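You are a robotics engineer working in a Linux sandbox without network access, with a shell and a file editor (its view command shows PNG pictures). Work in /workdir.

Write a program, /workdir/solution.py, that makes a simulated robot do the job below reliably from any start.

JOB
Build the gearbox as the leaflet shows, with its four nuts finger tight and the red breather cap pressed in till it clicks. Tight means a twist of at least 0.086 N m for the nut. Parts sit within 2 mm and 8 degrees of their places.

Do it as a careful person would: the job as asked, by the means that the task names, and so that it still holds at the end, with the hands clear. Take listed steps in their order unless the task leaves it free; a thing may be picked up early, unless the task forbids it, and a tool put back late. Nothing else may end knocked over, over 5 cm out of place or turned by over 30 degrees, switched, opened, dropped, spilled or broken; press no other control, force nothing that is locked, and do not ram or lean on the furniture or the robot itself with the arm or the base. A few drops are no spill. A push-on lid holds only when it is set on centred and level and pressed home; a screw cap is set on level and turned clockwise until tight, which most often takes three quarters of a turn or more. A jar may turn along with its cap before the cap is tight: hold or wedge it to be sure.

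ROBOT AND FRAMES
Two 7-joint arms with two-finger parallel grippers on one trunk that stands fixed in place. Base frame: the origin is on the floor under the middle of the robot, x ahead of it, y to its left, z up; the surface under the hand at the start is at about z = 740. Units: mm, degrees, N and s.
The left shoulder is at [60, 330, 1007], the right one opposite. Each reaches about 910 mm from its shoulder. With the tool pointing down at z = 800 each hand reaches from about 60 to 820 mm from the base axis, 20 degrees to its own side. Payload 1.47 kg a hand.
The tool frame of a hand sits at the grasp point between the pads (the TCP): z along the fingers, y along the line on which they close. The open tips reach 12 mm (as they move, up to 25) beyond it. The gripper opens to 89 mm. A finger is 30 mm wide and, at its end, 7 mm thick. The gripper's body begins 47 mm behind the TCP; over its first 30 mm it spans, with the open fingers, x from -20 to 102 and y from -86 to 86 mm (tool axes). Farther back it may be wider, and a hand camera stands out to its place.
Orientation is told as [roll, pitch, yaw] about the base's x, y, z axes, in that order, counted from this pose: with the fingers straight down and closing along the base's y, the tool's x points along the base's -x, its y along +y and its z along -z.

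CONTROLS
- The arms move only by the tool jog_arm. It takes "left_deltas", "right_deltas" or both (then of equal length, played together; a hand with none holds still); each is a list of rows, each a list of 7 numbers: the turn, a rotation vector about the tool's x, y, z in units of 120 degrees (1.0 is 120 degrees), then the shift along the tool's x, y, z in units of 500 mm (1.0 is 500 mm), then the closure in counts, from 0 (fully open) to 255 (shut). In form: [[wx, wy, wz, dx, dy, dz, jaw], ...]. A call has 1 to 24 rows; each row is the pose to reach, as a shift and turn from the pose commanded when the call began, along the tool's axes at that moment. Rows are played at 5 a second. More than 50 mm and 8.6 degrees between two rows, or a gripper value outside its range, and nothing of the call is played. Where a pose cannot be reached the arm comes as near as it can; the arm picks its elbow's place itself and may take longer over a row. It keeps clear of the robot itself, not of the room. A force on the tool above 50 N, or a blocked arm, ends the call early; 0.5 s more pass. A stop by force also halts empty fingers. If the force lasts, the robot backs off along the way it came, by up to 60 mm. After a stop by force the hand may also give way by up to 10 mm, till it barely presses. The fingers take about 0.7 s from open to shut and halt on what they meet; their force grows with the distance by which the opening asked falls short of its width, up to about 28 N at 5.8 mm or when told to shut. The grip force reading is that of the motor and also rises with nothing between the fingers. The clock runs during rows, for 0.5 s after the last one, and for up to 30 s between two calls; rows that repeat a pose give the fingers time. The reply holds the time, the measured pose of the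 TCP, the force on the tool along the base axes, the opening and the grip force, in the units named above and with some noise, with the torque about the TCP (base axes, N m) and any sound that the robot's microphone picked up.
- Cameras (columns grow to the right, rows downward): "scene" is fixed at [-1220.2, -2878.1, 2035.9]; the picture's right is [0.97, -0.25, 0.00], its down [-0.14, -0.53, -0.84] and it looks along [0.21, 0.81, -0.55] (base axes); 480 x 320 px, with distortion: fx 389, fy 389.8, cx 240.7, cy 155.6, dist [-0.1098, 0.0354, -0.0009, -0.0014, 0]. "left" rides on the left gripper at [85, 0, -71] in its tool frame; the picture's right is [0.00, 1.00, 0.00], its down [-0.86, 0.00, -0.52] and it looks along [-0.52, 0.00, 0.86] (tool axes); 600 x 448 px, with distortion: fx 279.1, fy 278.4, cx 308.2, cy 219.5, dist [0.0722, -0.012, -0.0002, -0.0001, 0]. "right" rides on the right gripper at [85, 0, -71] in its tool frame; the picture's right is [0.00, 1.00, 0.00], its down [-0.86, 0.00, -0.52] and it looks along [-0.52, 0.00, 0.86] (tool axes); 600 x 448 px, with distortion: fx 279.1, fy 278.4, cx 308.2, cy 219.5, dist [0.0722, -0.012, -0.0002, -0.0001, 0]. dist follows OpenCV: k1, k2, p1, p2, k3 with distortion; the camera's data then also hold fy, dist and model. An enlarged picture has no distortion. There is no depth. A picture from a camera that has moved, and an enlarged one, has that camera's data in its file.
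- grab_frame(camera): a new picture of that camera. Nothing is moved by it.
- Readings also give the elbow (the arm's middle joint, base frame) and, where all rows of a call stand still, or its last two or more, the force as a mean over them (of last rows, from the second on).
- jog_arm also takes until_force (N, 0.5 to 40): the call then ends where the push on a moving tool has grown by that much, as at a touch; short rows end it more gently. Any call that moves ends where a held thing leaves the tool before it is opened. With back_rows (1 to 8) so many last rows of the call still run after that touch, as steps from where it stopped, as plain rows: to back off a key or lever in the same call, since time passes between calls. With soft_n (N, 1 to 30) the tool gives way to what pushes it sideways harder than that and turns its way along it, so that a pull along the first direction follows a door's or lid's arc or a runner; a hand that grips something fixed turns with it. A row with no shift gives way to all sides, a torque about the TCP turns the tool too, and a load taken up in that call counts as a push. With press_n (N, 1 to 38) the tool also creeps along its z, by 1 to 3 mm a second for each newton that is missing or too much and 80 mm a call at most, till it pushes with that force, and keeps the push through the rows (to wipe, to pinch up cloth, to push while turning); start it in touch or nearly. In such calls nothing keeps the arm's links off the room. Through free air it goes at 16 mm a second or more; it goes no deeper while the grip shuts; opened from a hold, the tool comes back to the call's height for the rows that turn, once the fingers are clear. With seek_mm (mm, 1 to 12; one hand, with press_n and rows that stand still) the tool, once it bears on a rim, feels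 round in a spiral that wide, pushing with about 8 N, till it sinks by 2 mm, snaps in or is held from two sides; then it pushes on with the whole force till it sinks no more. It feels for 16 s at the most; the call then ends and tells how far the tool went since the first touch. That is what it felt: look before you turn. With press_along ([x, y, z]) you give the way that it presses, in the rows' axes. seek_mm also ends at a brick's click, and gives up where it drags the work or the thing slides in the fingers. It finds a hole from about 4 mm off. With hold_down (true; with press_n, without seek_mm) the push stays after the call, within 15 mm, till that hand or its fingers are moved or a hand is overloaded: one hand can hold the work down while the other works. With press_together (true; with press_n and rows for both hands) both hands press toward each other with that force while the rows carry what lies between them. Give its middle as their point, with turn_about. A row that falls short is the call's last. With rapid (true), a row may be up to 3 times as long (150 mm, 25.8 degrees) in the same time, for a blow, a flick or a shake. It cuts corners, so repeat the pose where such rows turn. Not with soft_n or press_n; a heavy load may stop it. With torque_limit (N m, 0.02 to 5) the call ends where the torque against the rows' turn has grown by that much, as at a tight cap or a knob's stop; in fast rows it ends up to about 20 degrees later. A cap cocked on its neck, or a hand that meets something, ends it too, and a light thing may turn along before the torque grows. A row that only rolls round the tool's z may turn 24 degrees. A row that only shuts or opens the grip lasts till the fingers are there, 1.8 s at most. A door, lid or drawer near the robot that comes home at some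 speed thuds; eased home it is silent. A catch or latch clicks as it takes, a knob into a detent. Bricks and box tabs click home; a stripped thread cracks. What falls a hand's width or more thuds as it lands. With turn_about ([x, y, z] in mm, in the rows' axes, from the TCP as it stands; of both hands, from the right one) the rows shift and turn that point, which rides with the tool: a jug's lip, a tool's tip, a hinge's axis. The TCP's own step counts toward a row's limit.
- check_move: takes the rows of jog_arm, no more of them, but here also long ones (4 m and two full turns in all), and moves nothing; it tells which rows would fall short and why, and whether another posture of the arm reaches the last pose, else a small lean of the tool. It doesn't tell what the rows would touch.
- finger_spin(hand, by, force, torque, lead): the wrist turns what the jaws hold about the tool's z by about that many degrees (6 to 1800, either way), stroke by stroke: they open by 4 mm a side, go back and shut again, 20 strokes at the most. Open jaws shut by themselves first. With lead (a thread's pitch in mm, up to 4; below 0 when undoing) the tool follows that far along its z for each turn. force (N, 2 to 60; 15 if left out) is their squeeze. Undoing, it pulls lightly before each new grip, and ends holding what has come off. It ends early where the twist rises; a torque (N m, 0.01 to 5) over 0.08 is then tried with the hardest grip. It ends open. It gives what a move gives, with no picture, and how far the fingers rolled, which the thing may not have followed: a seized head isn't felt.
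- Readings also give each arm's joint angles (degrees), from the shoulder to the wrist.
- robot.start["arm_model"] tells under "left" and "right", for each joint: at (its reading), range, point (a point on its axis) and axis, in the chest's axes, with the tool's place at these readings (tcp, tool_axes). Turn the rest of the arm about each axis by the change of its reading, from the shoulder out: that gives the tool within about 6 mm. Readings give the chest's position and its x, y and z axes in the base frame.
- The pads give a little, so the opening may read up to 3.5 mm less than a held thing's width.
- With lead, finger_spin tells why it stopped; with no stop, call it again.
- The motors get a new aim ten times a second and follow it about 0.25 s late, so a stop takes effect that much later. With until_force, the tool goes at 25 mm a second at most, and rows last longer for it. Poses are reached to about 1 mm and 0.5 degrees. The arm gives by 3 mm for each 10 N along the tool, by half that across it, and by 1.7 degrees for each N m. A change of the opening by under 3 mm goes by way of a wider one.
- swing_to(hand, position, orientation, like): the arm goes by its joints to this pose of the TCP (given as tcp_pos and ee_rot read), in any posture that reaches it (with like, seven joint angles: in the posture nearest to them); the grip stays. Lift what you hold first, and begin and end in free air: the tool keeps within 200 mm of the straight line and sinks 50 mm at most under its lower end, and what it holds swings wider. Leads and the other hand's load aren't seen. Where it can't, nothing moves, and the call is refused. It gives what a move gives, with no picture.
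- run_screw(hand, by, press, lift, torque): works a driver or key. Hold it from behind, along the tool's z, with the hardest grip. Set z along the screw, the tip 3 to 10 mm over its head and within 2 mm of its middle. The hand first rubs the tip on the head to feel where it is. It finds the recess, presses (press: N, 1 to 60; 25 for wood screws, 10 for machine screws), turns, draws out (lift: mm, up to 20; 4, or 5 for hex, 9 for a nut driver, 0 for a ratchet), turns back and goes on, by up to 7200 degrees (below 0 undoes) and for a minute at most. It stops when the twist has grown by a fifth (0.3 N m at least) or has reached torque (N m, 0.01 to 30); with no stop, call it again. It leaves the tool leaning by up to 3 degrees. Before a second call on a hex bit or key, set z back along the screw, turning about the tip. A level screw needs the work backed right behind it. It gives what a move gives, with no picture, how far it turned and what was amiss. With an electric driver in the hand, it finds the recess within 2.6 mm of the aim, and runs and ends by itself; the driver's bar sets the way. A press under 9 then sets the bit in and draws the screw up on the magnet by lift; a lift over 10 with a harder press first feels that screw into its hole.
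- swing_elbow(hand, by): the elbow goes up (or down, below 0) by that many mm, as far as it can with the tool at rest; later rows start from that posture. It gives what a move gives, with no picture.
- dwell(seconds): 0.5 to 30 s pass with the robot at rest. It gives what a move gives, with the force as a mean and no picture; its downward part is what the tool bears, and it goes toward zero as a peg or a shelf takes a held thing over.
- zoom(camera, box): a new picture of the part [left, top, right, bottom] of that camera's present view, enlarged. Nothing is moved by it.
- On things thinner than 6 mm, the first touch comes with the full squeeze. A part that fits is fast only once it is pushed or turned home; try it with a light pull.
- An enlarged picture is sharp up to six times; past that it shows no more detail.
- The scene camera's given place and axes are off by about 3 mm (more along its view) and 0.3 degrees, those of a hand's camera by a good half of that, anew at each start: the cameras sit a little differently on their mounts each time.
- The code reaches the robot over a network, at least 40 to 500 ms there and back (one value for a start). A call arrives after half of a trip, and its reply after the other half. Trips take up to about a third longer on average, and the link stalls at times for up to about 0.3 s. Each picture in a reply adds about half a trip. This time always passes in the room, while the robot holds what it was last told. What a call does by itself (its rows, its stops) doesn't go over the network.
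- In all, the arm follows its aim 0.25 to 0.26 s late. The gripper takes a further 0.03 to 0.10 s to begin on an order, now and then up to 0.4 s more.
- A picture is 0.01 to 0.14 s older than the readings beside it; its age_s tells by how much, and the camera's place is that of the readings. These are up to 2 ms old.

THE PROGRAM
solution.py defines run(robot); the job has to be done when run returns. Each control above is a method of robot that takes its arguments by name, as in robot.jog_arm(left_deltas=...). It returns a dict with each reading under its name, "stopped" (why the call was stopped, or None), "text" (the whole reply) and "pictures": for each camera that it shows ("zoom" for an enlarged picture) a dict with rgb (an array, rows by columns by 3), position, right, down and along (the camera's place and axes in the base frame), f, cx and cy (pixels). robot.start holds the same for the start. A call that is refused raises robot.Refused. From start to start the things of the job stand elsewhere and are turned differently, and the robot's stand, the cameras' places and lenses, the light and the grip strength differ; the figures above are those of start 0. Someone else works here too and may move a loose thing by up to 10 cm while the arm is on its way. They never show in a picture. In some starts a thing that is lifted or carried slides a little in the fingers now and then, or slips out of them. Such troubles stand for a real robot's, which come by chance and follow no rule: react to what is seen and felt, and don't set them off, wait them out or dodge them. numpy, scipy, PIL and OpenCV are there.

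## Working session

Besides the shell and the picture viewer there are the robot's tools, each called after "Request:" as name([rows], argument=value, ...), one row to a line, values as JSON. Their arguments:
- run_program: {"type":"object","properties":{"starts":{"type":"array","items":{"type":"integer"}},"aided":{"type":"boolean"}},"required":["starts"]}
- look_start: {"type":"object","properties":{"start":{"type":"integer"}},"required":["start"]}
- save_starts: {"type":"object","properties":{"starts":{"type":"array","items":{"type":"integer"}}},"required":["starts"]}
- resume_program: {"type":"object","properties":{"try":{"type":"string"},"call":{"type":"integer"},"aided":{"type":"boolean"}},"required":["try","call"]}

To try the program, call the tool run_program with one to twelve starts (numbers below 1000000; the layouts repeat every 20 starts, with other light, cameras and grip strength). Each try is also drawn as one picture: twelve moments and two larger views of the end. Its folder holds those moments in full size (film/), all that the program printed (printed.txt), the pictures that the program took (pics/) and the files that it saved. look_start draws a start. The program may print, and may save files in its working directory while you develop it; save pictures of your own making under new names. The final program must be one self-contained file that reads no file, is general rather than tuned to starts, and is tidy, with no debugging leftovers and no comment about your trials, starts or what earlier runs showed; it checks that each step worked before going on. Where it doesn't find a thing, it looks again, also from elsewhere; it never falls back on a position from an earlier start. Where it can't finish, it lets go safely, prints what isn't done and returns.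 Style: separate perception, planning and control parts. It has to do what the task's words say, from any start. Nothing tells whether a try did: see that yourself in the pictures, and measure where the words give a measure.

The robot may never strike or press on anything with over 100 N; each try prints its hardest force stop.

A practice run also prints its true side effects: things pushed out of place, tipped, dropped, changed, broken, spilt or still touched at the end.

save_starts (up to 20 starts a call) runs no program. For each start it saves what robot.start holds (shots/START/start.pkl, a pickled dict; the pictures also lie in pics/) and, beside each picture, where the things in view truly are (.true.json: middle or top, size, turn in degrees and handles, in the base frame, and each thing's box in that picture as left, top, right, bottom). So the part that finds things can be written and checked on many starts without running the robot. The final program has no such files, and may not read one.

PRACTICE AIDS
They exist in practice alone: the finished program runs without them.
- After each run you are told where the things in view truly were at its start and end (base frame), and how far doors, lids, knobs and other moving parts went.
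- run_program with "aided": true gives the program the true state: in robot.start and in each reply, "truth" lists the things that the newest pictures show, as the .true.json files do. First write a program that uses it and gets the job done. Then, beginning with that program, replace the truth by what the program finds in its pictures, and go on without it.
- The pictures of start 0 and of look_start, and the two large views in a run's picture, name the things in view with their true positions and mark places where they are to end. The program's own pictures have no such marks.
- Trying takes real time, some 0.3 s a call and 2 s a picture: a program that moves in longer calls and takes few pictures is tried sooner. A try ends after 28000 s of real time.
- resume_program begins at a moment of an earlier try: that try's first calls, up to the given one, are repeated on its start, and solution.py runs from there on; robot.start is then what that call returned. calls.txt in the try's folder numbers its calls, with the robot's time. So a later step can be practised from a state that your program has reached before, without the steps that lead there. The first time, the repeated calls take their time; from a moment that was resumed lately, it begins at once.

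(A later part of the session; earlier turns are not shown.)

```bash
cd /workdir && sed -n 1,480p src/c_perception.py
```

```text
# ======================================================================================
# Perception
# ======================================================================================

class View:
    """A picture together with the place of the camera that took it."""

    def __init__(self, picture, mount_error=np.zeros(6), bias=np.zeros(3)):
        self.rgb = np.ascontiguousarray(picture["rgb"])
        axes = np.array([picture["right"], picture["down"], picture["along"]]).T
        self.told = frame(picture["position"])
        self.told[:3, :3] = Rotation.from_matrix(axes).as_matrix()
        self.focal = np.array([picture["f"], picture.get("fy", picture["f"])])
        self.centre = np.array([picture["cx"], picture["cy"]])
        self.distortion = np.asarray(picture.get("dist", (0.0, 0.0)))[:2]
        self.clear = np.ones(self.rgb.shape[:2], np.uint8)
        self.blurred, self.bench_colour = {}, None
        self.correct(mount_error, bias)

    def correct(self, mount_error, bias):
        unbiased = frame(-bias) @ self.told
        self.tool = unbiased @ np.linalg.inv(CAMERA_MOUNT)
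        self.camera = unbiased @ nudge(mount_error)
        self.eye = self.camera[:3, 3]

    def stretch(self, flat):
        squared = np.minimum(np.sum(flat * flat, axis=-1, keepdims=True), 3.0)
        return 1 + squared * (self.distortion[0] + squared * self.distortion[1])

    def project(self, points):
        local = (points - self.eye) @ self.camera[:3, :3]
        flat = local[..., :2] / np.maximum(local[..., 2:], 5.0)
        return flat * self.stretch(flat) * self.focal + self.centre

    def on_level(self, pixels, height):
        """Where the rays through these pixels meet the level plane at this height."""
        seen = flat = (np.asarray(pixels, float) - self.centre) / self.focal
        for _ in range(6):
            flat = seen / self.stretch(flat)
        rays = np.concatenate([flat, np.ones_like(flat[..., :1])], -1) @ self.camera[:3, :3].T
        return self.eye + rays * (height - self.eye[2]) / np.minimum(rays[..., 2:], -0.05)

    def pixels_per_mm(self, point):
        return self.focal[0] / max((point - self.eye) @ self.camera[:3, 2], 50.0)

    def smoothed(self, sigma):
        """The picture on a scale on which edges count about alike in light and shade."""
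        if sigma not in self.blurred:
            self.blurred[sigma] = cv2.GaussianBlur(np.log(self.rgb + np.float32(30)), (0, 0), sigma)
        return self.blurred[sigma]

    def covered_by(self, solids, margin):
        mask = np.zeros(self.rgb.shape[:2], np.uint8)
        for solid in solids:
            corners = np.clip(self.project(solid.hull(margin)), -20000, 20000).astype(np.int32)
            cv2.fillConvexPoly(mask, cv2.convexHull(corners), 1)
        return mask

    def fingers(self, opening):
        return [solid.moved(self.tool) for solid in finger_solids(opening)]

    def mask_hand(self, opening):
        self.clear = 1 - self.covered_by(self.fingers(opening), 4)
        self.clear[max(int(self.centre[1] + 0.73 * self.focal[1]), 0):] = 0
        return self


FIT = itemgetter(1)     # of a frame and its fit


def sample(image, pixels):
    pixels = pixels.astype(np.float32)
    return cv2.remap(image, pixels[..., 0], pixels[..., 1], cv2.INTER_LINEAR,
                     borderMode=cv2.BORDER_CONSTANT if image.ndim == 2 else cv2.BORDER_REPLICATE)


def visible_edges(kind, placed, eye, blockers=()):
    """The edges of a thing that can be seen from the eye, in the thing's own frame."""
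    inverse = np.linalg.inv(placed)
    eye = apply(inverse, eye)
    sideways = unit(np.cross(UP, eye))
    outline = [line(side * radius * sideways + UP * bottom, side * radius * sideways + UP * top,
                    int((top - bottom) / 1.5))
               for radius, bottom, top in kind.flanks for side in (-1, 1)]
    edges = np.vstack(kind.edges + outline)
    sight = edges[:, None, :3] + unit(eye - edges[:, None, :3]) * np.geomspace(1, 110, 36)[:, None]
    hidden = np.zeros(len(edges), bool)
    middle = sight.mean(axis=0)
    spread = np.linalg.norm(edges[:, :3] - edges[:, :3].mean(axis=0), axis=1).max()
    for solid in kind.solids + [blocker.moved(inverse) for blocker in blockers]:
        if solid.distance(middle).min() < spread:
            hidden |= solid.distance(sight).min(axis=1) < -0.3
    return edges[~hidden]


def doubled(along):
    """What edge_directions shows on an edge that runs along these vectors."""
    x, y = along[..., 0], along[..., 1]
    return np.stack([y * y - x * x, -2 * x * y], axis=-1)


def gradients(image):
    return [cv2.Sobel(image, cv2.CV_32F, *order, scale=1 / 8) for order in ((1, 0), (0, 1))]


def contrast(image):
    return np.hypot(*gradients(image)).max(axis=-1)


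def edge_directions(image, faint):
    """An image's gradients as doubled angles, of length one unless they are faint."""
    dx, dy = gradients(image)
    xx, yy, xy = (dx * dx).sum(-1), (dy * dy).sum(-1), (dx * dy).sum(-1)
    return np.dstack([xx - yy, 2 * xy]) / (xx + yy + faint ** 2)[..., None]


def direction_field(views, plane, half, step):
    """Edge directions in a square of a plane, averaged over the views."""
    ticks = np.arange(-half, half + 1) * step
    points = apply(plane, np.stack([*np.meshgrid(ticks, ticks), np.zeros((len(ticks),) * 2)], -1))
    total, weight = 0.0, 0.0
    for view in views:
        pixels = view.project(points)
        blur = float(np.clip(0.5 * step * view.pixels_per_mm(plane[:3, 3]), 0.6,
                             step * view.focal[0] / 250))
        flat = sample(view.smoothed(max(blur, 0.6)), pixels)
        seen = cv2.erode(sample(view.clear, pixels), np.ones((3, 3), np.uint8))
        total = total + edge_directions(flat, 0.04) * seen[..., None]
        weight = weight + seen
    return (total / np.maximum(weight, min(len(views), 2))[..., None]).astype(np.float32)


def search(views, kind, guess, span, turns, step, blockers=()):
    """Slides and turns a thing's edges over its level; gives the best frame and its score."""
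    plane = guess @ frame((0, 0, kind.level))
    eye = apply(np.linalg.inv(plane), views[0].eye)
    outlines = []
    for turn in turns:
        edges = visible_edges(kind, guess @ frame(yaw=turn),
                              views[0].eye if len(views) == 1 else apply(guess, UP * 1000), blockers)
        if len(edges) < 12:
            return guess, 0.0
        edges = moved_edges(edges, frame((0, 0, -kind.level), turn))
        ends = np.stack([edges[:, :3], edges[:, :3] + 0.01 * edges[:, 3:]])
        if len(views) == 1:
            ends = eye + (ends - eye) * eye[2] / (eye[2] - ends[..., 2:])
        outlines.append((ends[0, :, :2] / step, unit(ends[1, :, :2] - ends[0, :, :2])))
    size = int(max(np.abs(points).max() for points, _ in outlines)) + 2
    reach = int(span / step)
    field = cv2.GaussianBlur(direction_field(views, plane, size + reach, step), (0, 0), 0.6)
    best = (guess, -1.0)
    for turn, (points, along) in zip(turns, outlines):
        template = np.zeros((2 * size + 1, 2 * size + 1, 2), np.float32)
        column, row = np.round(points + size).astype(int).T
        np.add.at(template, (row, column), doubled(along))
        _, score, _, at = cv2.minMaxLoc(cv2.matchTemplate(field, template, cv2.TM_CCORR))
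        if score / len(points) > best[1]:
            shift = (np.array(at) - reach) * step
            best = (guess @ frame((*shift, 0), turn), score / len(points))
    return best


@dataclass
class EdgeMatch:
    """Model points of a thing, each paired with the nearest strong edge in one view."""
    view: View
    points: np.ndarray
    pixels: np.ndarray
    normals: np.ndarray
    weights: np.ndarray

    def misses(self, placed):
        offsets = self.view.project(apply(placed, self.points)) - self.pixels
        return np.sum(offsets * self.normals, axis=1)


def match_edges(view, edges, placed, reach):
    image = view.smoothed(0.9)
    points = apply(placed, edges[:, :3])
    pixels = view.project(points)
    inside = sample(view.clear, pixels[None])[0] > 0
    along = unit(view.project(points + 0.01 * edges[:, 3:] @ placed[:3, :3].T) - pixels)
    normals = along[:, ::-1] * [1, -1]
    scale = view.pixels_per_mm(points.mean(axis=0))
    offsets = np.linspace(-1, 1, 41) * max(reach * scale, 2.0)
    probes = pixels[:, None] + normals[:, None] * offsets[:, None]

    def slope(direction):
        shift = 0.7 * direction[:, None]
        return np.linalg.norm(sample(image, probes + shift) - sample(image, probes - shift), axis=-1)

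    across = slope(normals)
    peaks = np.zeros_like(across)
    peaks[:, 1:-1] = (across[:, 1:-1] >= across[:, :-2]) & (across[:, 1:-1] > across[:, 2:])
    peaks *= across * (across > 1.5 * slope(along))
    best = np.argmax(peaks * np.exp(-np.linspace(-1, 1, 41) ** 2), axis=1)
    rows = np.arange(len(best))
    weights = np.clip(peaks[rows, best] / 0.04 - 0.4, 0, 1) * inside
    return EdgeMatch(view, edges[:, :3], probes[rows, best], normals / scale, weights)


ON_ITS_FOOT = np.array([5.0, 5.0, 0.01, 0.01, 0.01, 20.0])


def refine(views, kind, guess, freedom=ON_ITS_FOOT, blockers=(), expected=None, pivot=None):
    """Fits a thing's edges to the views; gives its frame and the share of edges that fit.

    The freedom tells how far the thing may well have shifted and turned from the expected
    frame, along and about the axes of the pivot.
    """
    expected = guess if expected is None else expected
    pivot = expected if pivot is None else pivot
    lever = np.linalg.inv(pivot) @ expected
    change, placed = change_between(pivot, guess @ np.linalg.inv(lever)), guess
    seen = {view: visible_edges(kind, guess, view.eye, blockers) for view in views}
    seen = {view: edges for view, edges in seen.items() if len(edges) >= 12}
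    if not seen:
        return guess, 0.0
    for reach in (0.9, 0.6, 0.4, 0.3):
        matches = [match_edges(view, edges, placed, reach) for view, edges in seen.items()]
        weights = np.concatenate([match.weights for match in matches])

        def misses(trial):
            return np.concatenate([match.misses(pivot @ nudge(trial) @ lever) for match in matches])

        def residuals(step):
            return np.r_[soften(misses(change + step) * weights, reach / 4),
                         0.3 * (change + step) / freedom]

        change = change + least_squares(residuals, np.zeros(6), method="lm", max_nfev=70).x
        placed = pivot @ nudge(change) @ lever
    return placed, float(np.mean(weights * (np.abs(misses(change)) < 0.2 + 0.05 * len(views))))


def soften(misses, scale):
    """Residuals whose squares grow only slowly for outliers."""
    return np.sign(misses) * scale * np.sqrt(np.log1p((misses / scale) ** 2))


def turns_of(kind, step):
    if not kind.look_period:
        return np.zeros(1)
    count = int(np.ceil(np.radians(kind.look_period) * kind.radius / (1.6 * step)))
    return np.arange(count) * kind.look_period / count


def locate(view, kind, guess, span, blockers=()):
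    """The exact frame of a thing that stands near the guess, and how well it fits."""
    step = max(0.3, kind.radius / 60)
    alike = round(kind.look_period / kind.period) if kind.period else 1
    starts = [search([view], kind, guess, span, turns, step, blockers)[0]
              for turns in np.array_split(turns_of(kind, step), alike)]
    return max((refine([view], kind, start, blockers=blockers) for start in starts),
               key=FIT)


def agreement(view, field, edges, frames):
    """For each of many frames, how well the edges agree with those of an enlarged picture.

    The field holds the picture's edge directions, and a bonus for the part's own colour.
    """
    local = (np.linalg.inv(view.camera) @ frames).astype(np.float32)
    edges = np.swapaxes(edges, -1, -2).astype(np.float32)
    x, y, z = np.moveaxis(local[:, :3, :3] @ edges[..., :3, :] + local[:, :3, 3:], 1, 0)
    dx, dy, dz = np.moveaxis(local[:, :3, :3] @ edges[..., 3:, :], 1, 0)
    x, y = x / z, y / z
    dx, dy = dx - x * dz, dy - y * dz
    seen = sample(field, np.stack([x, y], -1) * np.float32(view.focal) + np.float32(view.centre))
    return np.mean((seen[..., 0] * (dy * dy - dx * dx) - 2 * seen[..., 1] * dx * dy)
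                   / (dx * dx + dy * dy + 1e-6) + seen[..., 2], axis=1)


def field_of(view, point, blur, spread, bonus=None):
    """A view's edge directions and a bonus, with picture and field blurred by so many mm."""
    scale = view.pixels_per_mm(point)
    sigma = round(max(blur * scale, 0.7), 1)
    inner = cv2.erode(view.clear, np.ones((3, 3), np.uint8), borderValue=0)
    field = np.dstack([edge_directions(view.smoothed(sigma), 0.03 / sigma),
                       0 * inner if bonus is None else bonus])
    return cv2.GaussianBlur(np.float32(field * inner[..., None]), (0, 0), spread * scale)


def climb(score, frames, spread, rounds, random):
    """Improves each frame by random trial steps of shrinking size; gives the best first."""
    for size in np.geomspace(1, 0.3, rounds):
        steps = random.normal(size=(len(frames), 16, 6)) * spread * size
        steps *= random.random(steps.shape) < 0.6
        steps[:, 0] = 0
        trials = frames[:, None] @ nudge(steps)
        scores = score(trials.reshape(-1, 4, 4)).reshape(len(frames), -1)
        frames = trials[np.arange(len(frames)), scores.argmax(axis=1)]
    return frames[np.argsort(-scores.max(axis=1))]


def distinct(frames, count, gap):
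    """The first frames whose places or axes differ from those of all before them."""
    keys, kept = np.hstack([frames[:, :3, 3], 4 * gap * frames[:, :3, 2]]), []
    for k, key in enumerate(keys):
        if len(kept) < count and (np.linalg.norm(keys[kept] - key, axis=1) > gap).all():
            kept.append(k)
    return frames[kept]


@lru_cache
def rough_outlines(kind, count):
    """A round part's outline about its middle, as seen from 0, 10, ... 180 degrees off its axis."""
    drums = [(solid.rounding - 1.5 * (kind in TEETH and solid.rounding > 15),
              *(solid.placed[2, 3] + np.array([-1, 1]) * solid.half[2])) for solid in kind.solids]
    rims = [(radius, end) for radius, *ends in drums for end in ends]
    rims += product(kind.bores, (0, kind.height))
    plain = Kind(kind.name, [circle(radius, end, count=int(4 * radius)) for radius, end in rims],
                 [cylinder(*drum) for drum in drums], kind.level, flanks=drums)
    middle, outlines = frame(-UP * kind.height / 2), []
    for angle in np.clip(np.arange(0, 181, 10), 1, 179):
        edges = visible_edges(plain, middle, apply(frame(pitch=angle), 260 * UP))
        outlines.append(moved_edges(edges, middle)[np.arange(count) * len(edges) // count])
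    return np.array(outlines, np.float32)


def outline_score(fields, kind, count):
    """A function that tells how well a round part's outline fits with its middle at some frames."""

    def score(frames):
        total, facing, axes = 0.0, frames.copy(), frames[:, :3, 2]
        for view, field in fields.items():
            sight = unit(view.eye - frames[:, :3, 3])
            facing[:, :3, 1] = unit(np.cross(axes, sight))
            facing[:, :3, 0] = np.cross(facing[:, :3, 1], axes)
            angles = np.degrees(np.arccos(np.clip(np.sum(sight * axes, axis=1), -1, 1)))
            outlines = rough_outlines(kind, count)[np.round(angles / 10).astype(int)]
            total = total + agreement(view, field, outlines, facing)
        return total

    return score


def guesses(masks, kind, centre, span, blockers, random):
    """Many frames in which a round part's middle might have come to rest near a place."""
    thinnest = min(kind.grip_width, kind.height) / 2
    points = np.c_[centre[:2] + random.uniform(-span, span, (300000, 2)),
                   BENCH_HEIGHT + thinnest + 120 * random.random(300000) ** 2]
    against = 0
    for view, mask in masks.items():
        if not kind.colour:
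            mask = contrast(view.smoothed(1.2)) > 0.025
        near = cv2.GaussianBlur(np.float32(mask), (0, 0),
                                0.2 * kind.grip_width * view.pixels_per_mm(centre))
        against = against + (sample(near, view.project(points).reshape(-1, 100, 2)).ravel() < 0.1)
    points = points[random.random(len(points)) < 0.2 ** (against ** 2)]
    room = room_at(points, blockers)
    points = points[(room > 0.6 * thinnest) & (room < kind.extent + GEAR_HEIGHT)]
    count = min(30000, 30 * len(points))
    leans = np.r_[random.normal(0, 8, count), random.normal(95, 5, count),
                  np.degrees(np.arccos(random.uniform(-1, 1, 2 * count)))]
    turns = spokes(random.uniform(0, 360, len(leans))) * leans[:, None]
    frames = nudge(np.hstack([random.choice(points, len(leans)), turns]))
    return frames[frames[:, 2, 3] - np.abs(frames[:, 2, 2]) * kind.height / 2 > BENCH_HEIGHT - 2]


def likely_middles(views, kind, centre, span, blockers, tint, random):
    """The frames about a round part's middle in which its rough outline and colour fit best."""
    masks = {view: colour_masks(view)[kind.colour or "steel"] for view in views}
    frames = guesses(masks, kind, centre, span, blockers, random)
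    if not len(frames):
        return frames
    blur = np.sqrt(kind.extent) / 3.2
    coarse, fine = (
        outline_score({view: field_of(view, centre, size, size / 2, tint * mask)
                       for view, mask in masks.items()}, kind, count)
        for size, count in ((blur, 32), (blur / 2, 80)))
    spread = blur * step_sizes(kind) * [1, 1, 1, 1, 1, 0]
    scores = np.concatenate([coarse(chunk) for chunk in np.array_split(frames, 30)])
    frames = distinct(frames[np.argsort(-scores)[:3000]], 250, 3 * blur)
    frames = distinct(climb(coarse, frames, 1.5 * spread, 8, random), 50, 2 * blur)
    frames = climb(fine, np.vstack([frames, frames @ frame(roll=180)]), spread, 12, random)
    if kind.reversible:
        frames[frames[:, 2, 2] < 0] @= frame(roll=180)
    core = np.outer(np.linspace(-0.4, 0.4, 9), UP * kind.height)
    free = [room_at(apply(middle, core), blockers).min() > -1 for middle in frames]
    turns = np.unique(np.arange(3) / 3 * (360 / TEETH[kind][0] if kind in TEETH else kind.period))
    return [middle @ frame(yaw=turn) for middle in distinct(frames[free], 8, 2 * blur)
            for turn in turns]


def likely_covers(views, centre, span, blockers, random):
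    """The frames about the cover's middle that fit best, each starting from one of its bosses."""
    middles = np.array([
        boss @ frame(UP * BOSS.height / 2, yaw) @ frame((0, -y, -COVER.height / 2))
        for boss in likely_middles(views, BOSS, centre, span, blockers, 0.0, random)
        for _, y in SEATS for yaw in range(0, 360, 3)])
    edges = moved_edges(np.vstack(COVER.edges)[::3], frame(-UP * COVER.height / 2))
    fields = {view: field_of(view, centre, 0.5, 1.2) for view in views}

    def score(frames):
        return sum(agreement(view, field, edges, frames) for view, field in fields.items())

    if len(middles):
        middles = climb(score, middles[np.argsort(-score(middles))[:60]], 2 * step_sizes(COVER),
                        12, random)
    return distinct(middles, 6, 3) if len(middles) else []


def step_sizes(kind):
    """Shifts and turns that each move a thing's edges by about a millimetre."""
    tilt = 70 / kind.extent
    return np.array([1, 1, max(1.3, kind.height / 25), tilt, tilt, 60 / kind.radius])


def settle(fields, kind, middle, blockers, random):
    """Lets all of a thing's edges settle into ever sharper fields; gives its frame and score."""
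    lowered = frame(-UP * kind.height / 2)
    seen = {view: visible_edges(kind, middle @ lowered, view.eye, blockers) for view in fields[0]}
    seen = {view: moved_edges(edges, lowered)[random.permutation(len(edges))[:150]]
            for view, edges in seen.items() if len(edges) >= 30}
    if len(seen) < 2:
        return middle @ lowered, 0.0
    middles = np.array([middle] * 4)
    for size, field in zip((1.0, 0.4), fields):
        def score(frames):
            return sum(agreement(view, field[view], edges, frames) for view, edges in seen.items())

        middles = climb(score, middles, size * step_sizes(kind), 7, random)[:2]
    return middles[0] @ lowered, score(middles)[0] / len(seen)


ANYHOW = np.array([5.0, 5.0, 5.0, 20.0, 20.0, 20.0])
SURE_FIT = 0.56


def locate_fallen(views, kind, centre, span, blockers):
    """The frame of a round part that lies anyhow near a place, and how well it fits."""
    random, best = np.random.default_rng(0), (None, 0.0)
    blockers = [solid for solid in blockers if solid.distance(centre) < 1.5 * span + 80]
    fields = [{view: field_of(view, centre, 0.2, spread) for view in views} for spread in (0.6, 0.3)]
    for tint in (1.0, 0.5, 2.0) if kind.colour else (0.3, 0.0, 0.6):
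        if kind is COVER:
            middles = list(likely_covers(views, centre, span, blockers, random))
        else:
            middles = list(likely_middles(views, kind, centre, span, blockers, tint, random))
        if best[1] > 0.3:
            middles += list(best[0] @ frame(UP * kind.height / 2)
                            @ nudge(random.normal(size=(16, 6)) * 2 * step_sizes(kind)))
        found = [settle(fields, kind, middle, blockers, random) for middle in middles]
        for placed, _ in sorted(found, key=FIT)[-3:]:
            best = max(best, refine(views, kind, placed, ANYHOW, blockers), key=FIT)
        global DBG; DBG = tint  #dbg
        if best[1] > SURE_FIT + 0.04:
            break
    return best


BETWEEN_PADS = np.array([5.0, 0.7, 5.0, 0.5, 15.0, 3.0])
UNSLIPPED = np.array([1.0, 0.7, 0.1, 0.3, 0.5, 2.0])


def slid(held, change):
    """A held thing's frame after it has shifted and turned between the pads."""
    pivot = frame((0, 0, tip_reach(held.kind.grip_width) - 6))
    return pivot @ nudge(change) @ np.linalg.inv(pivot) @ held.placed


def locate_held(view, held):
    """Where a thing now is in the fingers (in the tool frame), and how well it fits."""
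    kind, expected = held.kind, view.tool @ held.placed
    fingers = view.fingers(kind.grip_width + 0.8)
    pivot = view.tool @ frame((0, 0, tip_reach(kind.grip_width) - 6))
    stayed = refine([view], kind, expected, UNSLIPPED, fingers, expected, pivot)
    field = cv2.GaussianBlur(edge_directions(view.smoothed(1.0), 0.012), (0, 0), 1.5)
    shifts = np.stack(np.meshgrid(np.arange(-10, 10.1, 0.5), [0.0], np.arange(-6, 14.1, 0.5)), -1)
    shifts, candidates = shifts.reshape(-1, 3), []
    for tilt in np.arange(-24, 24.1, 2.0):
        placed = view.tool @ slid(held, [0, 0, 0, 0, tilt, 0])
        edges = moved_edges(visible_edges(kind, placed, view.eye, fingers), placed)[::2]
        along = unit(view.project(edges[:, :3] + 0.01 * edges[:, 3:]) - view.project(edges[:, :3]))
        pixels = view.project(edges[:, :3] + (shifts @ view.tool[:3, :3].T)[:, None])
        scores = np.sum(sample(field, pixels) * doubled(along), axis=-1).mean(axis=1)
        candidates.append((scores.max(), [*shifts[scores.argmax()], 0, tilt, 0]))
    moved = max((refine([view], kind, view.tool @ slid(held, change), BETWEEN_PADS, fingers,
                        expected, pivot) for _, change in sorted(candidates)[-3:]),
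```

```bash
cd /workdir && sed -n 480,700p src/c_perception.py && cat src/d_planning.py
```

```text
                        expected, pivot) for _, change in sorted(candidates)[-3:]),
                key=FIT)
    note('   held', *[x for p, f in (stayed, moved) for x in (change_between(pivot, p @ np.linalg.inv(expected) @ pivot), f)])  #dbg
    placed, fit = moved if moved[1] > stayed[1] + 0.12 else stayed
    return np.linalg.inv(view.tool) @ placed, fit


def calibrate(views, readings, case):
    """Finds a hand camera's mount error and bias, and the case, from views round the case."""
    bias = np.mean([view.told[:3, 3] - apply(tool, CAMERA_MOUNT[:3, 3])
                    for view, tool in zip(views, readings)], axis=0)
    matches = []
    for view in views:
        view.correct(np.zeros(6), bias)
        placed, _ = search([view], CASE, case, 12, np.arange(-3, 3.1, 0.75), 0.5)
        placed, fit = refine([view], CASE, placed, np.array([5, 5, 3, 0.5, 0.5, 3.0]))
        if fit > 0.4:
            edges = visible_edges(CASE, placed, view.eye)
            matches.append(match_edges(view, edges[edges[:, 2] == CASE_RINGS],
                                       placed, 0.4))
    if len(matches) < 3:
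        return None

    def residuals(trial):
        for match in matches:
            match.view.correct(trial[:6], bias)
        placed = case @ frame((*trial[6:8], 0), trial[8])
        misses = np.concatenate([match.misses(placed) * match.weights for match in matches])
        return np.r_[soften(misses, 0.15), 0.1 * trial[:3], 0.8 * trial[3:6]]

    solved = least_squares(residuals, np.zeros(9)).x
    return solved[:6], bias, case @ frame((*solved[6:8], 0), solved[8])


def bench_colour(view):
    """The colour of the bench top, which is most of what is bright in a wide view."""
    pixels = view.rgb[view.clear > 0][::7].astype(np.float32)
    brightness = pixels.sum(axis=1)
    return np.median(pixels[brightness > 0.8 * np.percentile(brightness, 85)], axis=0)


def colour_masks(view):
    """Pixel masks of the parts' colours, judged against the bench top's own colour."""
    rgb = cv2.GaussianBlur(view.rgb.astype(np.float32), (0, 0), 0.7)
    bench = bench_colour(view) if view.bench_colour is None else view.bench_colour
    red, green, blue = np.moveaxis(np.log((rgb + 8) / (bench + 8)), -1, 0)
    masks = {"blue": (blue - red > 0.4) & (blue - green > 0.2),
             "red": (red - green > 0.35) & (red - green > 2 * (green - blue)),
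             "yellow": (green - blue > 0.2) & (red - green > -0.03) & (red - blue > 0.3),
             "green": (green - red > 0.12) & (blue - green < 0.1),
             "dark": np.maximum(red, blue) < -0.95}
    masks["black"] = (green < -1.0) & (2 * green - red - blue < 0.12)
    masks["steel"] = ~(masks["blue"] | masks["red"] | masks["yellow"] | masks["green"])
    return masks


def yellow_share(views, placed, mark):
    """How yellow the views are, on average, along a mark on the case or the cover."""
    points = apply(placed, np.add(mark, np.outer(np.linspace(-15, 15, 7), [1, 0, 0])))
    return np.mean([sample(colour_masks(view)["yellow"].astype(np.float32),
                           view.project(points)[None]) for view in views])


def find_marked(views, kind, centre, span):
    """Finds the case or the cover by its rings, and its heading by the yellow mark."""
    mark = (0, 89.2, CASE_FLOOR) if kind is CASE else (0, 73.9, COVER_PLATE)
    rings = Kind(kind.name, [moved_edges(ring, frame((0, -SEATS[1][1], 0)))
                             for ring in seat_rings(kind.level)], [], kind.level)
    middle, _ = search(views, rings, frame((*centre[:2], BENCH_HEIGHT)), span,
                       np.arange(0, 180, 3.0), 1.6)
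    middle, score = search(views, rings, middle, 6, np.arange(-3, 3.1, 0.75), 0.8)
    ways = [middle @ frame(yaw=turn) @ frame((0, -SEATS[1][1], 0)) for turn in (0, 180)]
    shares = [yellow_share(views, way, mark) for way in ways]
    note('marked', kind.name, score, shares, ways[np.argmax(shares)][:3, 3], heading(ways[np.argmax(shares)]))  #dbg
    return Thing(kind, ways[np.argmax(shares)]) if score > 0.3 and max(shares) > 0.03 else None


def find_leaflet(views, case):
    """Finds the foot of the leaflet, which stands behind the case."""
    placed, score = search(views, LEAFLET, case @ frame((230, 0, 0)), 190,
                           np.arange(-32, 32.1, 0.6), 2.0)
    note('leaflet', score, placed[:3, 3], heading(placed))  #dbg
    return Thing(LEAFLET, placed) if score > 0.3 else None


def on_bench(case, points, margin=0.0):
    """Whether points lie on the stretch of bench round the case that the parts are laid out on."""
    x, y, _ = np.moveaxis(apply(np.linalg.inv(case), points), -1, 0)
    return (x > margin - 212) & (x < 420 - margin) & (np.abs(y) < 630 - margin)


def blobs(mask, closing):
    kernel = cv2.getStructuringElement(cv2.MORPH_ELLIPSE, (closing, closing))
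    closed = cv2.morphologyEx(mask.astype(np.uint8), cv2.MORPH_CLOSE, kernel)
    for contour in cv2.findContours(closed, cv2.RETR_EXTERNAL, cv2.CHAIN_APPROX_NONE)[0]:
        if len(contour) >= 12:
            yield contour


def spot_parts(view, case, solids):
    """Roughly finds the loose parts that one wide view shows whole and clear of the solids."""
    rows, columns = view.clear.shape
    ground = view.on_level(np.dstack(np.meshgrid(np.arange(columns), np.arange(rows))), BENCH_HEIGHT)
    steep = unit(view.eye - ground)[..., 2] > 0.55
    usable = (view.clear & (1 - view.covered_by(solids, 6)) & on_bench(case, ground) & steep)
    inner = cv2.erode(usable, np.ones((3, 3), np.uint8), borderValue=0)
    masks = colour_masks(view)
    busy = (contrast(view.smoothed(0.8)) > 0.045) | masks["blue"] | masks["red"] | masks["yellow"] | masks["dark"]
    found = []
    for contour in blobs(busy & (usable > 0), 3):
        outline = contour[:, 0]
        filled = cv2.drawContours(np.zeros_like(usable), [contour], 0, 1, -1)
        share = {name: mask[filled > 0].mean() for name, mask in masks.items()}
        flat = view.on_level(outline, BENCH_HEIGHT + 8)[:, :2].astype(np.float32)
        sight = unit(view.eye - np.r_[flat.mean(axis=0), BENCH_HEIGHT])
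        area = cv2.contourArea(flat) * sight[2]
        cut = 1 - inner[outline[:, 1], outline[:, 0]].mean()
        kind, colour = classify(share, area, cut)
        if DEBUG_BLOBS is not None: DEBUG_BLOBS.append((kind, flat.mean(axis=0), area, cut, share, contour))  #dbg
        if kind is None:
            continue
        if colour:
            core = np.argwhere(masks[colour] & (filled > 0))
        else:
            depth = cv2.distanceTransform(filled, cv2.DIST_L2, 3)
            core = np.argwhere(depth > 0.75 * depth.max())
        middle = view.on_level(core[:, ::-1].mean(axis=0), BENCH_HEIGHT + 0.6 * kind.level)
        found.append(Thing(kind, frame((*middle[:2], BENCH_HEIGHT))))
    view.usable = usable  #dbg
    return found


def classify(share, area, cut):
    """The kind of part that a patch is, and the colour that marks its middle."""
    if cut > 0.3:
        return None, None
    if share["yellow"] > 0.3 and 1200 < area < 5500:
        return LARGE_GEAR, "yellow"
    if share["red"] > 0.2 and 120 < area < 1000:
        return CAP, "red"
    if share["blue"] > 0.08 and 350 < area < 1700:
        return BEARING, "blue"
    if max(share["yellow"], share["red"], share["blue"], share["green"]) > 0.25:
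        return None, None
    if share["dark"] > 0.2 and 550 < area < 1900:
        return SMALL_GEAR, "dark"
    if cut < 0.1 and 110 < area < 600:
        return NUT, None
    if cut < 0.2 and 650 < area < 2200:
        return PINION_SHAFT, None
    return None, None


def spot_in_all(views, case, solids):
    """Joins the views' sightings; gives each part with its best view, the surest first."""
    groups = []
    for view in views:
        for thing in spot_parts(view, case, solids):
            group = next((g for g in groups if apart(g[0][0].placed, thing.placed) < 18), None)
            if group is None:
                groups.append([(thing, view)])
            else:
                group.append((thing, view))
    merged = []
    for group in sorted(groups, key=len, reverse=True):
        kinds = [thing.kind for thing, _ in group]
        kind = max(kinds, key=kinds.count)
        middle = np.median([thing.position for thing, _ in group if thing.kind is kind], axis=0)
        view = min((view for _, view in group), key=lambda v: np.linalg.norm(v.eye - middle))
        merged.append((Thing(kind, frame(middle)), view))
    return merged


def find_block(views, case):
    """Finds the blue block in which the two plain shafts stand."""
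    patches = []
    for view in views:
        for contour in blobs(colour_masks(view)["blue"] & (view.clear > 0), 5):
            flat = view.on_level(contour[:, 0], BENCH_HEIGHT + BLOCK.level)
            area = cv2.contourArea(flat[:, :2].astype(np.float32))
            if 4000 < area < 18000 and on_bench(case, flat, -20).all():
                patches.append((abs(area - 11500), tuple(flat.mean(axis=0)[:2])))
    if not patches:
        return None
    placed, _ = search(views, BLOCK, frame((*min(patches)[1], BENCH_HEIGHT)), 70,
                       np.arange(-90, 90, 1.5), 1.6)
    placed, score = search(views, BLOCK, placed, 5, np.arange(-2, 2.1, 0.5), 0.8)
    note('block', score, placed[:3, 3], heading(placed))  #dbg
    return Thing(BLOCK, placed) if score > 0.3 else None



# ======================================================================================
# Planning
# ======================================================================================

TRAVEL_HEIGHT = BENCH_HEIGHT + 112.0    # clear of every part, wherever it may have been put
PICK_PLAY, RELEASE_PLAY = 12.0, 4.0     # how much wider than a part the fingers stand
STROKE = 120.0                          # the turn given to a nut between two grips
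REACH = 628.0                           # from the shoulder to the wrist's middle joint


class Bench:
    """What is known to stand on the bench."""

    def __init__(self, case):
        self.case = case
        self.origin = case.placed       # where the case stood when the bench was first seen
        self.furniture = []
        self.loose = []
        self.fitted = {}

    def solids(self, but=None):
        things = [self.case, *self.furniture, *self.loose, *self.fitted.values()]
        return solids_of(thing for thing in things if thing is not but)

    @property
    def cover(self):
        return next((thing for thing in self.fitted.values() if thing.kind is COVER), None)

    def move_gearbox(self, placed):
        change = placed @ np.linalg.inv(self.case.placed)
        for thing in (self.case, *self.fitted.values()):
            thing.placed = change @ thing.placed

    def home(self, slot):
        """The frame of a part that sits in its slot; the cover has some play on the studs."""
        base = self.cover if self.cover and slot.kind is not NUT else self.case
        return base.placed @ frame((*slot.point, BENCH_HEIGHT + slot.home - base.position[2]))

    def goals(self, slot):
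        """The frames, one as good as another, to which the fingers bring a slot's part."""
        home = self.home(slot)
        if slot.kind is BEARING:
            return turned(raised(home, slot.ring - slot.home - BEARING.grip_height + 0.5), 10)
        if slot.kind in (NUT, CAP):
            return turned(home, 10)
        if slot.shaft:
            return meshing_goals(slot.kind, home, self.fitted[slot.shaft], self.fitted.get(slot.mate))
        return [home] if slot.kind is COVER else turned(home @ frame(yaw=90), slot.kind.look_period)


class Shape:
    """The outer points of a hand and of what it holds, in the tool frame."""

    def __init__(self, opening, held=None):
        load = held.solids if held else []
        self.points = np.vstack([solid.skin(5) for solid in finger_solids(opening)]
                                + [solid.skin(14) for solid in body_solids(opening) + load])

    def gaps(self, pose, solids):
        """How near the shape comes to each of the solids that are close by."""
        points = apply(tool_frame(pose), self.points)
        gaps = [30.0]
        for solid in solids:
            extent = np.abs(solid.placed[:3, :3]) @ solid.half + 30
            near = points[(np.abs(points - solid.placed[:3, 3]) < extent).all(axis=1)]
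            if len(near):
                gaps.append(solid.distance(near).min())
        return np.array(gaps)

    def hovering(self, pose):
        """The pose straight above this one in which all of the shape is at travel height."""
        return above(pose, TRAVEL_HEIGHT - apply(tool_frame(pose), self.points)[:, 2].min())


def easy_yaw(side, position):
    """The yaw in the middle of what the wrist can do over this place."""
    return bearing_from_shoulder(side, position) + 135.0 * SIDE_SIGN[side]


def hand_pose(side, tool):
    return tool_pose(tool, easy_yaw(side, tool[:3, 3]))


def strain(side, pose):
    """How awkward a pose is for an arm; infinite where it is out of reach."""
    axis = tool_frame(pose)[:3, 2]
    flange = pose[:3] - 247.0 * axis - shoulder(side)
    stretch = np.linalg.norm(flange - 76.0 * unit(flange - (flange @ axis) * axis))
    twist = abs(pose[5] - easy_yaw(side, pose))
    if stretch > REACH or twist > 140:
        return np.inf
    return (twist / 80) ** 4 + ((stretch - 400) / 200) ** 4 + stretch / 200


def within_reach(side, pose):
    """The pose, drawn toward the shoulder as far as it takes to reach it with ease."""
    inward = np.r_[-spokes(bearing_from_shoulder(side, pose)), 0, 0, 0]
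    return next((pose + by * inward for by in range(0, 200, 10)
                 if np.isfinite(strain(side, pose + (by - 10) * inward))), pose)


def pose_cost(side, pose, shape, solids):
    cost = max(strain(side, pose), strain(side, shape.hovering(pose)))
    if np.isinf(cost):
        return cost
    gaps = shape.gaps(pose, solids)
    return cost + np.sum(30 * np.exp(-gaps / 3)) if gaps.min() > 0 else np.inf


def viewpoints(side, target, solids):
    """Three poses from which a hand's camera sees a place from directions far apart."""
    shape, options = Shape(FULL_OPENING), []
    for turn, back, aside in product(range(-120, 121, 30), (45, 125), (-130, 0, 130)):
        yaw = easy_yaw(side, target) + turn
        eye = apply(frame(target, yaw), (-back, aside, 240))
        pose = np.r_[apply(frame(eye, yaw) @ FINGERS_DOWN, -CAMERA_MOUNT[:3, 3]), 0, 0, yaw]
        options.append((min(pose_cost(side, pose, shape, solids), 1000), eye, pose))
    chosen = [min(options, key=lambda option: option[0])]
    for _ in range(2):
        chosen.append(max(options, key=lambda option: min(
            230, *(np.linalg.norm(option[1] - eye) for _, eye, _ in chosen)) - 8 * option[0]))
    return sorted((pose for cost, _, pose in chosen if cost < 1000), key=lambda pose: pose[5])


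def grip_frame(kind, turn, tilt, offset):
    """The tool's frame in that of a part which it takes this far from the pads' middle."""
    rise = 15.0 * abs(np.sin(np.radians(tilt))) - offset * np.sin(np.radians(tilt))
    return (frame((0, 0, kind.grip_height + rise), turn, tilt) @ FINGERS_DOWN
            @ frame((offset, 0, -tip_reach(kind.grip_width))))


def grips_of(kind, tilts):
    """The ways to take a part: hexagons by their flats, the cover across its middle boss.

    Tilted pads take it near their lower corner. A nut is taken near an edge of the pads, so
    that they can turn it close to a boss of the cover.
    """
    middle = frame((*SEATS[1], 0)) if kind is COVER else frame()
    if kind is COVER:
        turns = [across + off for across in (90, 270) for off in (0, -12, 12)]
    elif kind in (NUT, SHORT_SHAFT, LONG_SHAFT):
        turns = range(0, 360, 60)
    else:
        turns = range(0, 360, 10)
    upright = (-1, 1) if kind is NUT else (0,)
    return [middle @ grip_frame(kind, turn, tilt, 7.0 * edge) for turn in turns for tilt in tilts
            for edge in ((np.sign(tilt),) if tilt else upright)]


def turned(placed, step):
    return [placed @ frame(yaw=turn) for turn in np.arange(0, 359, step)]


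def screwed(pose, centre, turn):
    """The pose after the hand has followed a nut clockwise round its stud by this turn."""
    position = centre + apply(frame(yaw=-turn), pose[:3] - centre) - UP * THREAD_PITCH * turn / 360
    return np.r_[position, pose[3:5], pose[5] - turn]


def best_placing(side, kind, grip, goals, solids):
    """Of goals that are as good as each other, the one that suits the hand best, and its cost."""
    shape = Shape(kind.grip_width + RELEASE_PLAY)
    sweep = np.linspace(0, STROKE, 5) if kind is NUT else [0]
    costs = [max(pose_cost(side, screwed(hand_pose(side, goal @ grip), goal[:3, 3], turn), shape,
                           solids) for turn in sweep) for goal in goals]
    return goals[int(np.argmin(costs))], min(costs)


@dataclass
class Transfer:
    """How a part gets to one of its goals: by which hand and in which grip."""
    side: str
    grip: np.ndarray
    goals: list
    cost: float


def plan_transfer(bench, thing, goals, tilts=(0,), placed=None):
    placed = thing.placed if placed is None else placed
    solids, shape = bench.solids(but=thing), Shape(thing.kind.grip_width + PICK_PLAY)
    picks = [(pose_cost(side, hand_pose(side, placed @ grip), shape, solids)
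              + lean(placed @ grip @ FINGERS_DOWN) / 4, side, grip)
             for side in SIDE_SIGN for grip in grips_of(thing.kind, tilts)]
    plans = []
    for cost, side, grip in sorted(picks, key=lambda pick: pick[0]):
        if np.isinf(cost) or len(plans) >= 60 / len(goals):
            break
        cost += best_placing(side, thing.kind, grip, goals, solids)[1]
        if np.isfinite(cost):
            plans.append(Transfer(side, grip, goals, cost))
    return min(plans, key=lambda plan: plan.cost, default=None)


def free_spots(bench, thing):
    """Places on the bench with room for a part and the fingers, the handiest first."""
    grid = np.stack(np.meshgrid(np.arange(280, 640, 20), np.arange(-400, 401, 20)), -1)
    points = np.c_[grid.reshape(-1, 2), np.full(grid.size // 2, BENCH_HEIGHT)]
    room = np.min([solid.distance(points + 5 * UP) for solid in bench.solids(but=thing)], axis=0)
    room -= thing.kind.radius * 1.15
    good = (room > 25) & on_bench(bench.origin, points, thing.kind.radius + 30)
    costs = np.linalg.norm(points[:, :2] - (400, 0), axis=1) - 4 * np.minimum(room, 50)
    spots = []
    for point in points[good][np.argsort(costs[good])]:
        if all(apart(frame(point), spot) > 70 for spot in spots):
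            spots.append(frame(point))
    return spots


def plan_relay(bench, thing, goals):
    """A transfer to a free place from which the part can go on to its goal with an upright hand."""
    for spot in free_spots(bench, thing)[:10]:
        stops = turned(spot, 30)
        if thing.kind is COVER:
            stops = [stop for stop in stops if plan_transfer(bench, thing, goals, placed=stop)]
        elif not plan_transfer(bench, thing, goals, placed=spot):
            continue
        plan = stops and plan_transfer(bench, thing, stops, (0, -8, 8, -16, 16, -24, 24))
        if plan:
            return plan
    return None


def steps_between(start, end, shift, turn):
    """How many steps of this shift and turn lie between two poses."""
    return max(np.linalg.norm(end[:3] - start[:3]) / shift,
               np.linalg.norm(end[3:] - start[3:]) / turn)


def plan_route(side, start, end, shape, solids):
    """Waypoints that lead up, across and down again, round or over what is in the way."""
    floor = max(start[2], end[2], shape.hovering(start)[2], shape.hovering(end)[2])
    solids = [solid for solid in solids if solid.hull(0)[:, 2].max() > TRAVEL_HEIGHT - 15]
    best, widest = None, -np.inf
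    for rise, retreat in ((0, 0), (0, 60), (50, 0), (50, 60), (50, 130), (120, 60), (200, 60)):
        first, last = (above(pose, floor + rise - pose[2]) for pose in (start, end))
        route = [first, last]
        if retreat:
            front = max(start[0], end[0]) - 2 * retreat
            route[1:1] = [np.r_[min(pose[0], front), pose[1:]] for pose in (first, last)]
        if best and any(np.isinf(strain(side, pose)) for pose in route):
            continue
        gap = min(shape.gaps(pose, solids).min() for a, b in zip(route, route[1:])
                  for pose in np.linspace(a, b, int(steps_between(a, b, 25, 12)) + 2))
        if gap > widest + 1:
            best, widest = route + [end], gap
        if gap > 20:
            break
    return best


def meshing_goals(kind, home, shaft, mate):
    """The frames in which a gear goes onto its shaft's hexagon and between its mate's teeth."""
    seat = frame(home[:3, 3])
    if mate is None:
        return turned(seat @ frame(yaw=heading(shaft.placed)), 60)
    offset = shaft.position - mate.position
    toward = np.degrees(np.arctan2(offset[1], offset[0]))
    (number, phase), (mate_number, mate_phase) = TEETH[kind], TEETH[mate.kind]
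    mate_at = (toward - heading(mate.placed)) * mate_number / 360 - mate_phase
    yaws = toward + 180 - (0.5 - mate_at + phase + np.arange(number)) * 360 / number
    return [seat @ frame(yaw=yaw) for yaw in yaws
            if abs(wrap(yaw - heading(shaft.placed), 60)) < 3]
```

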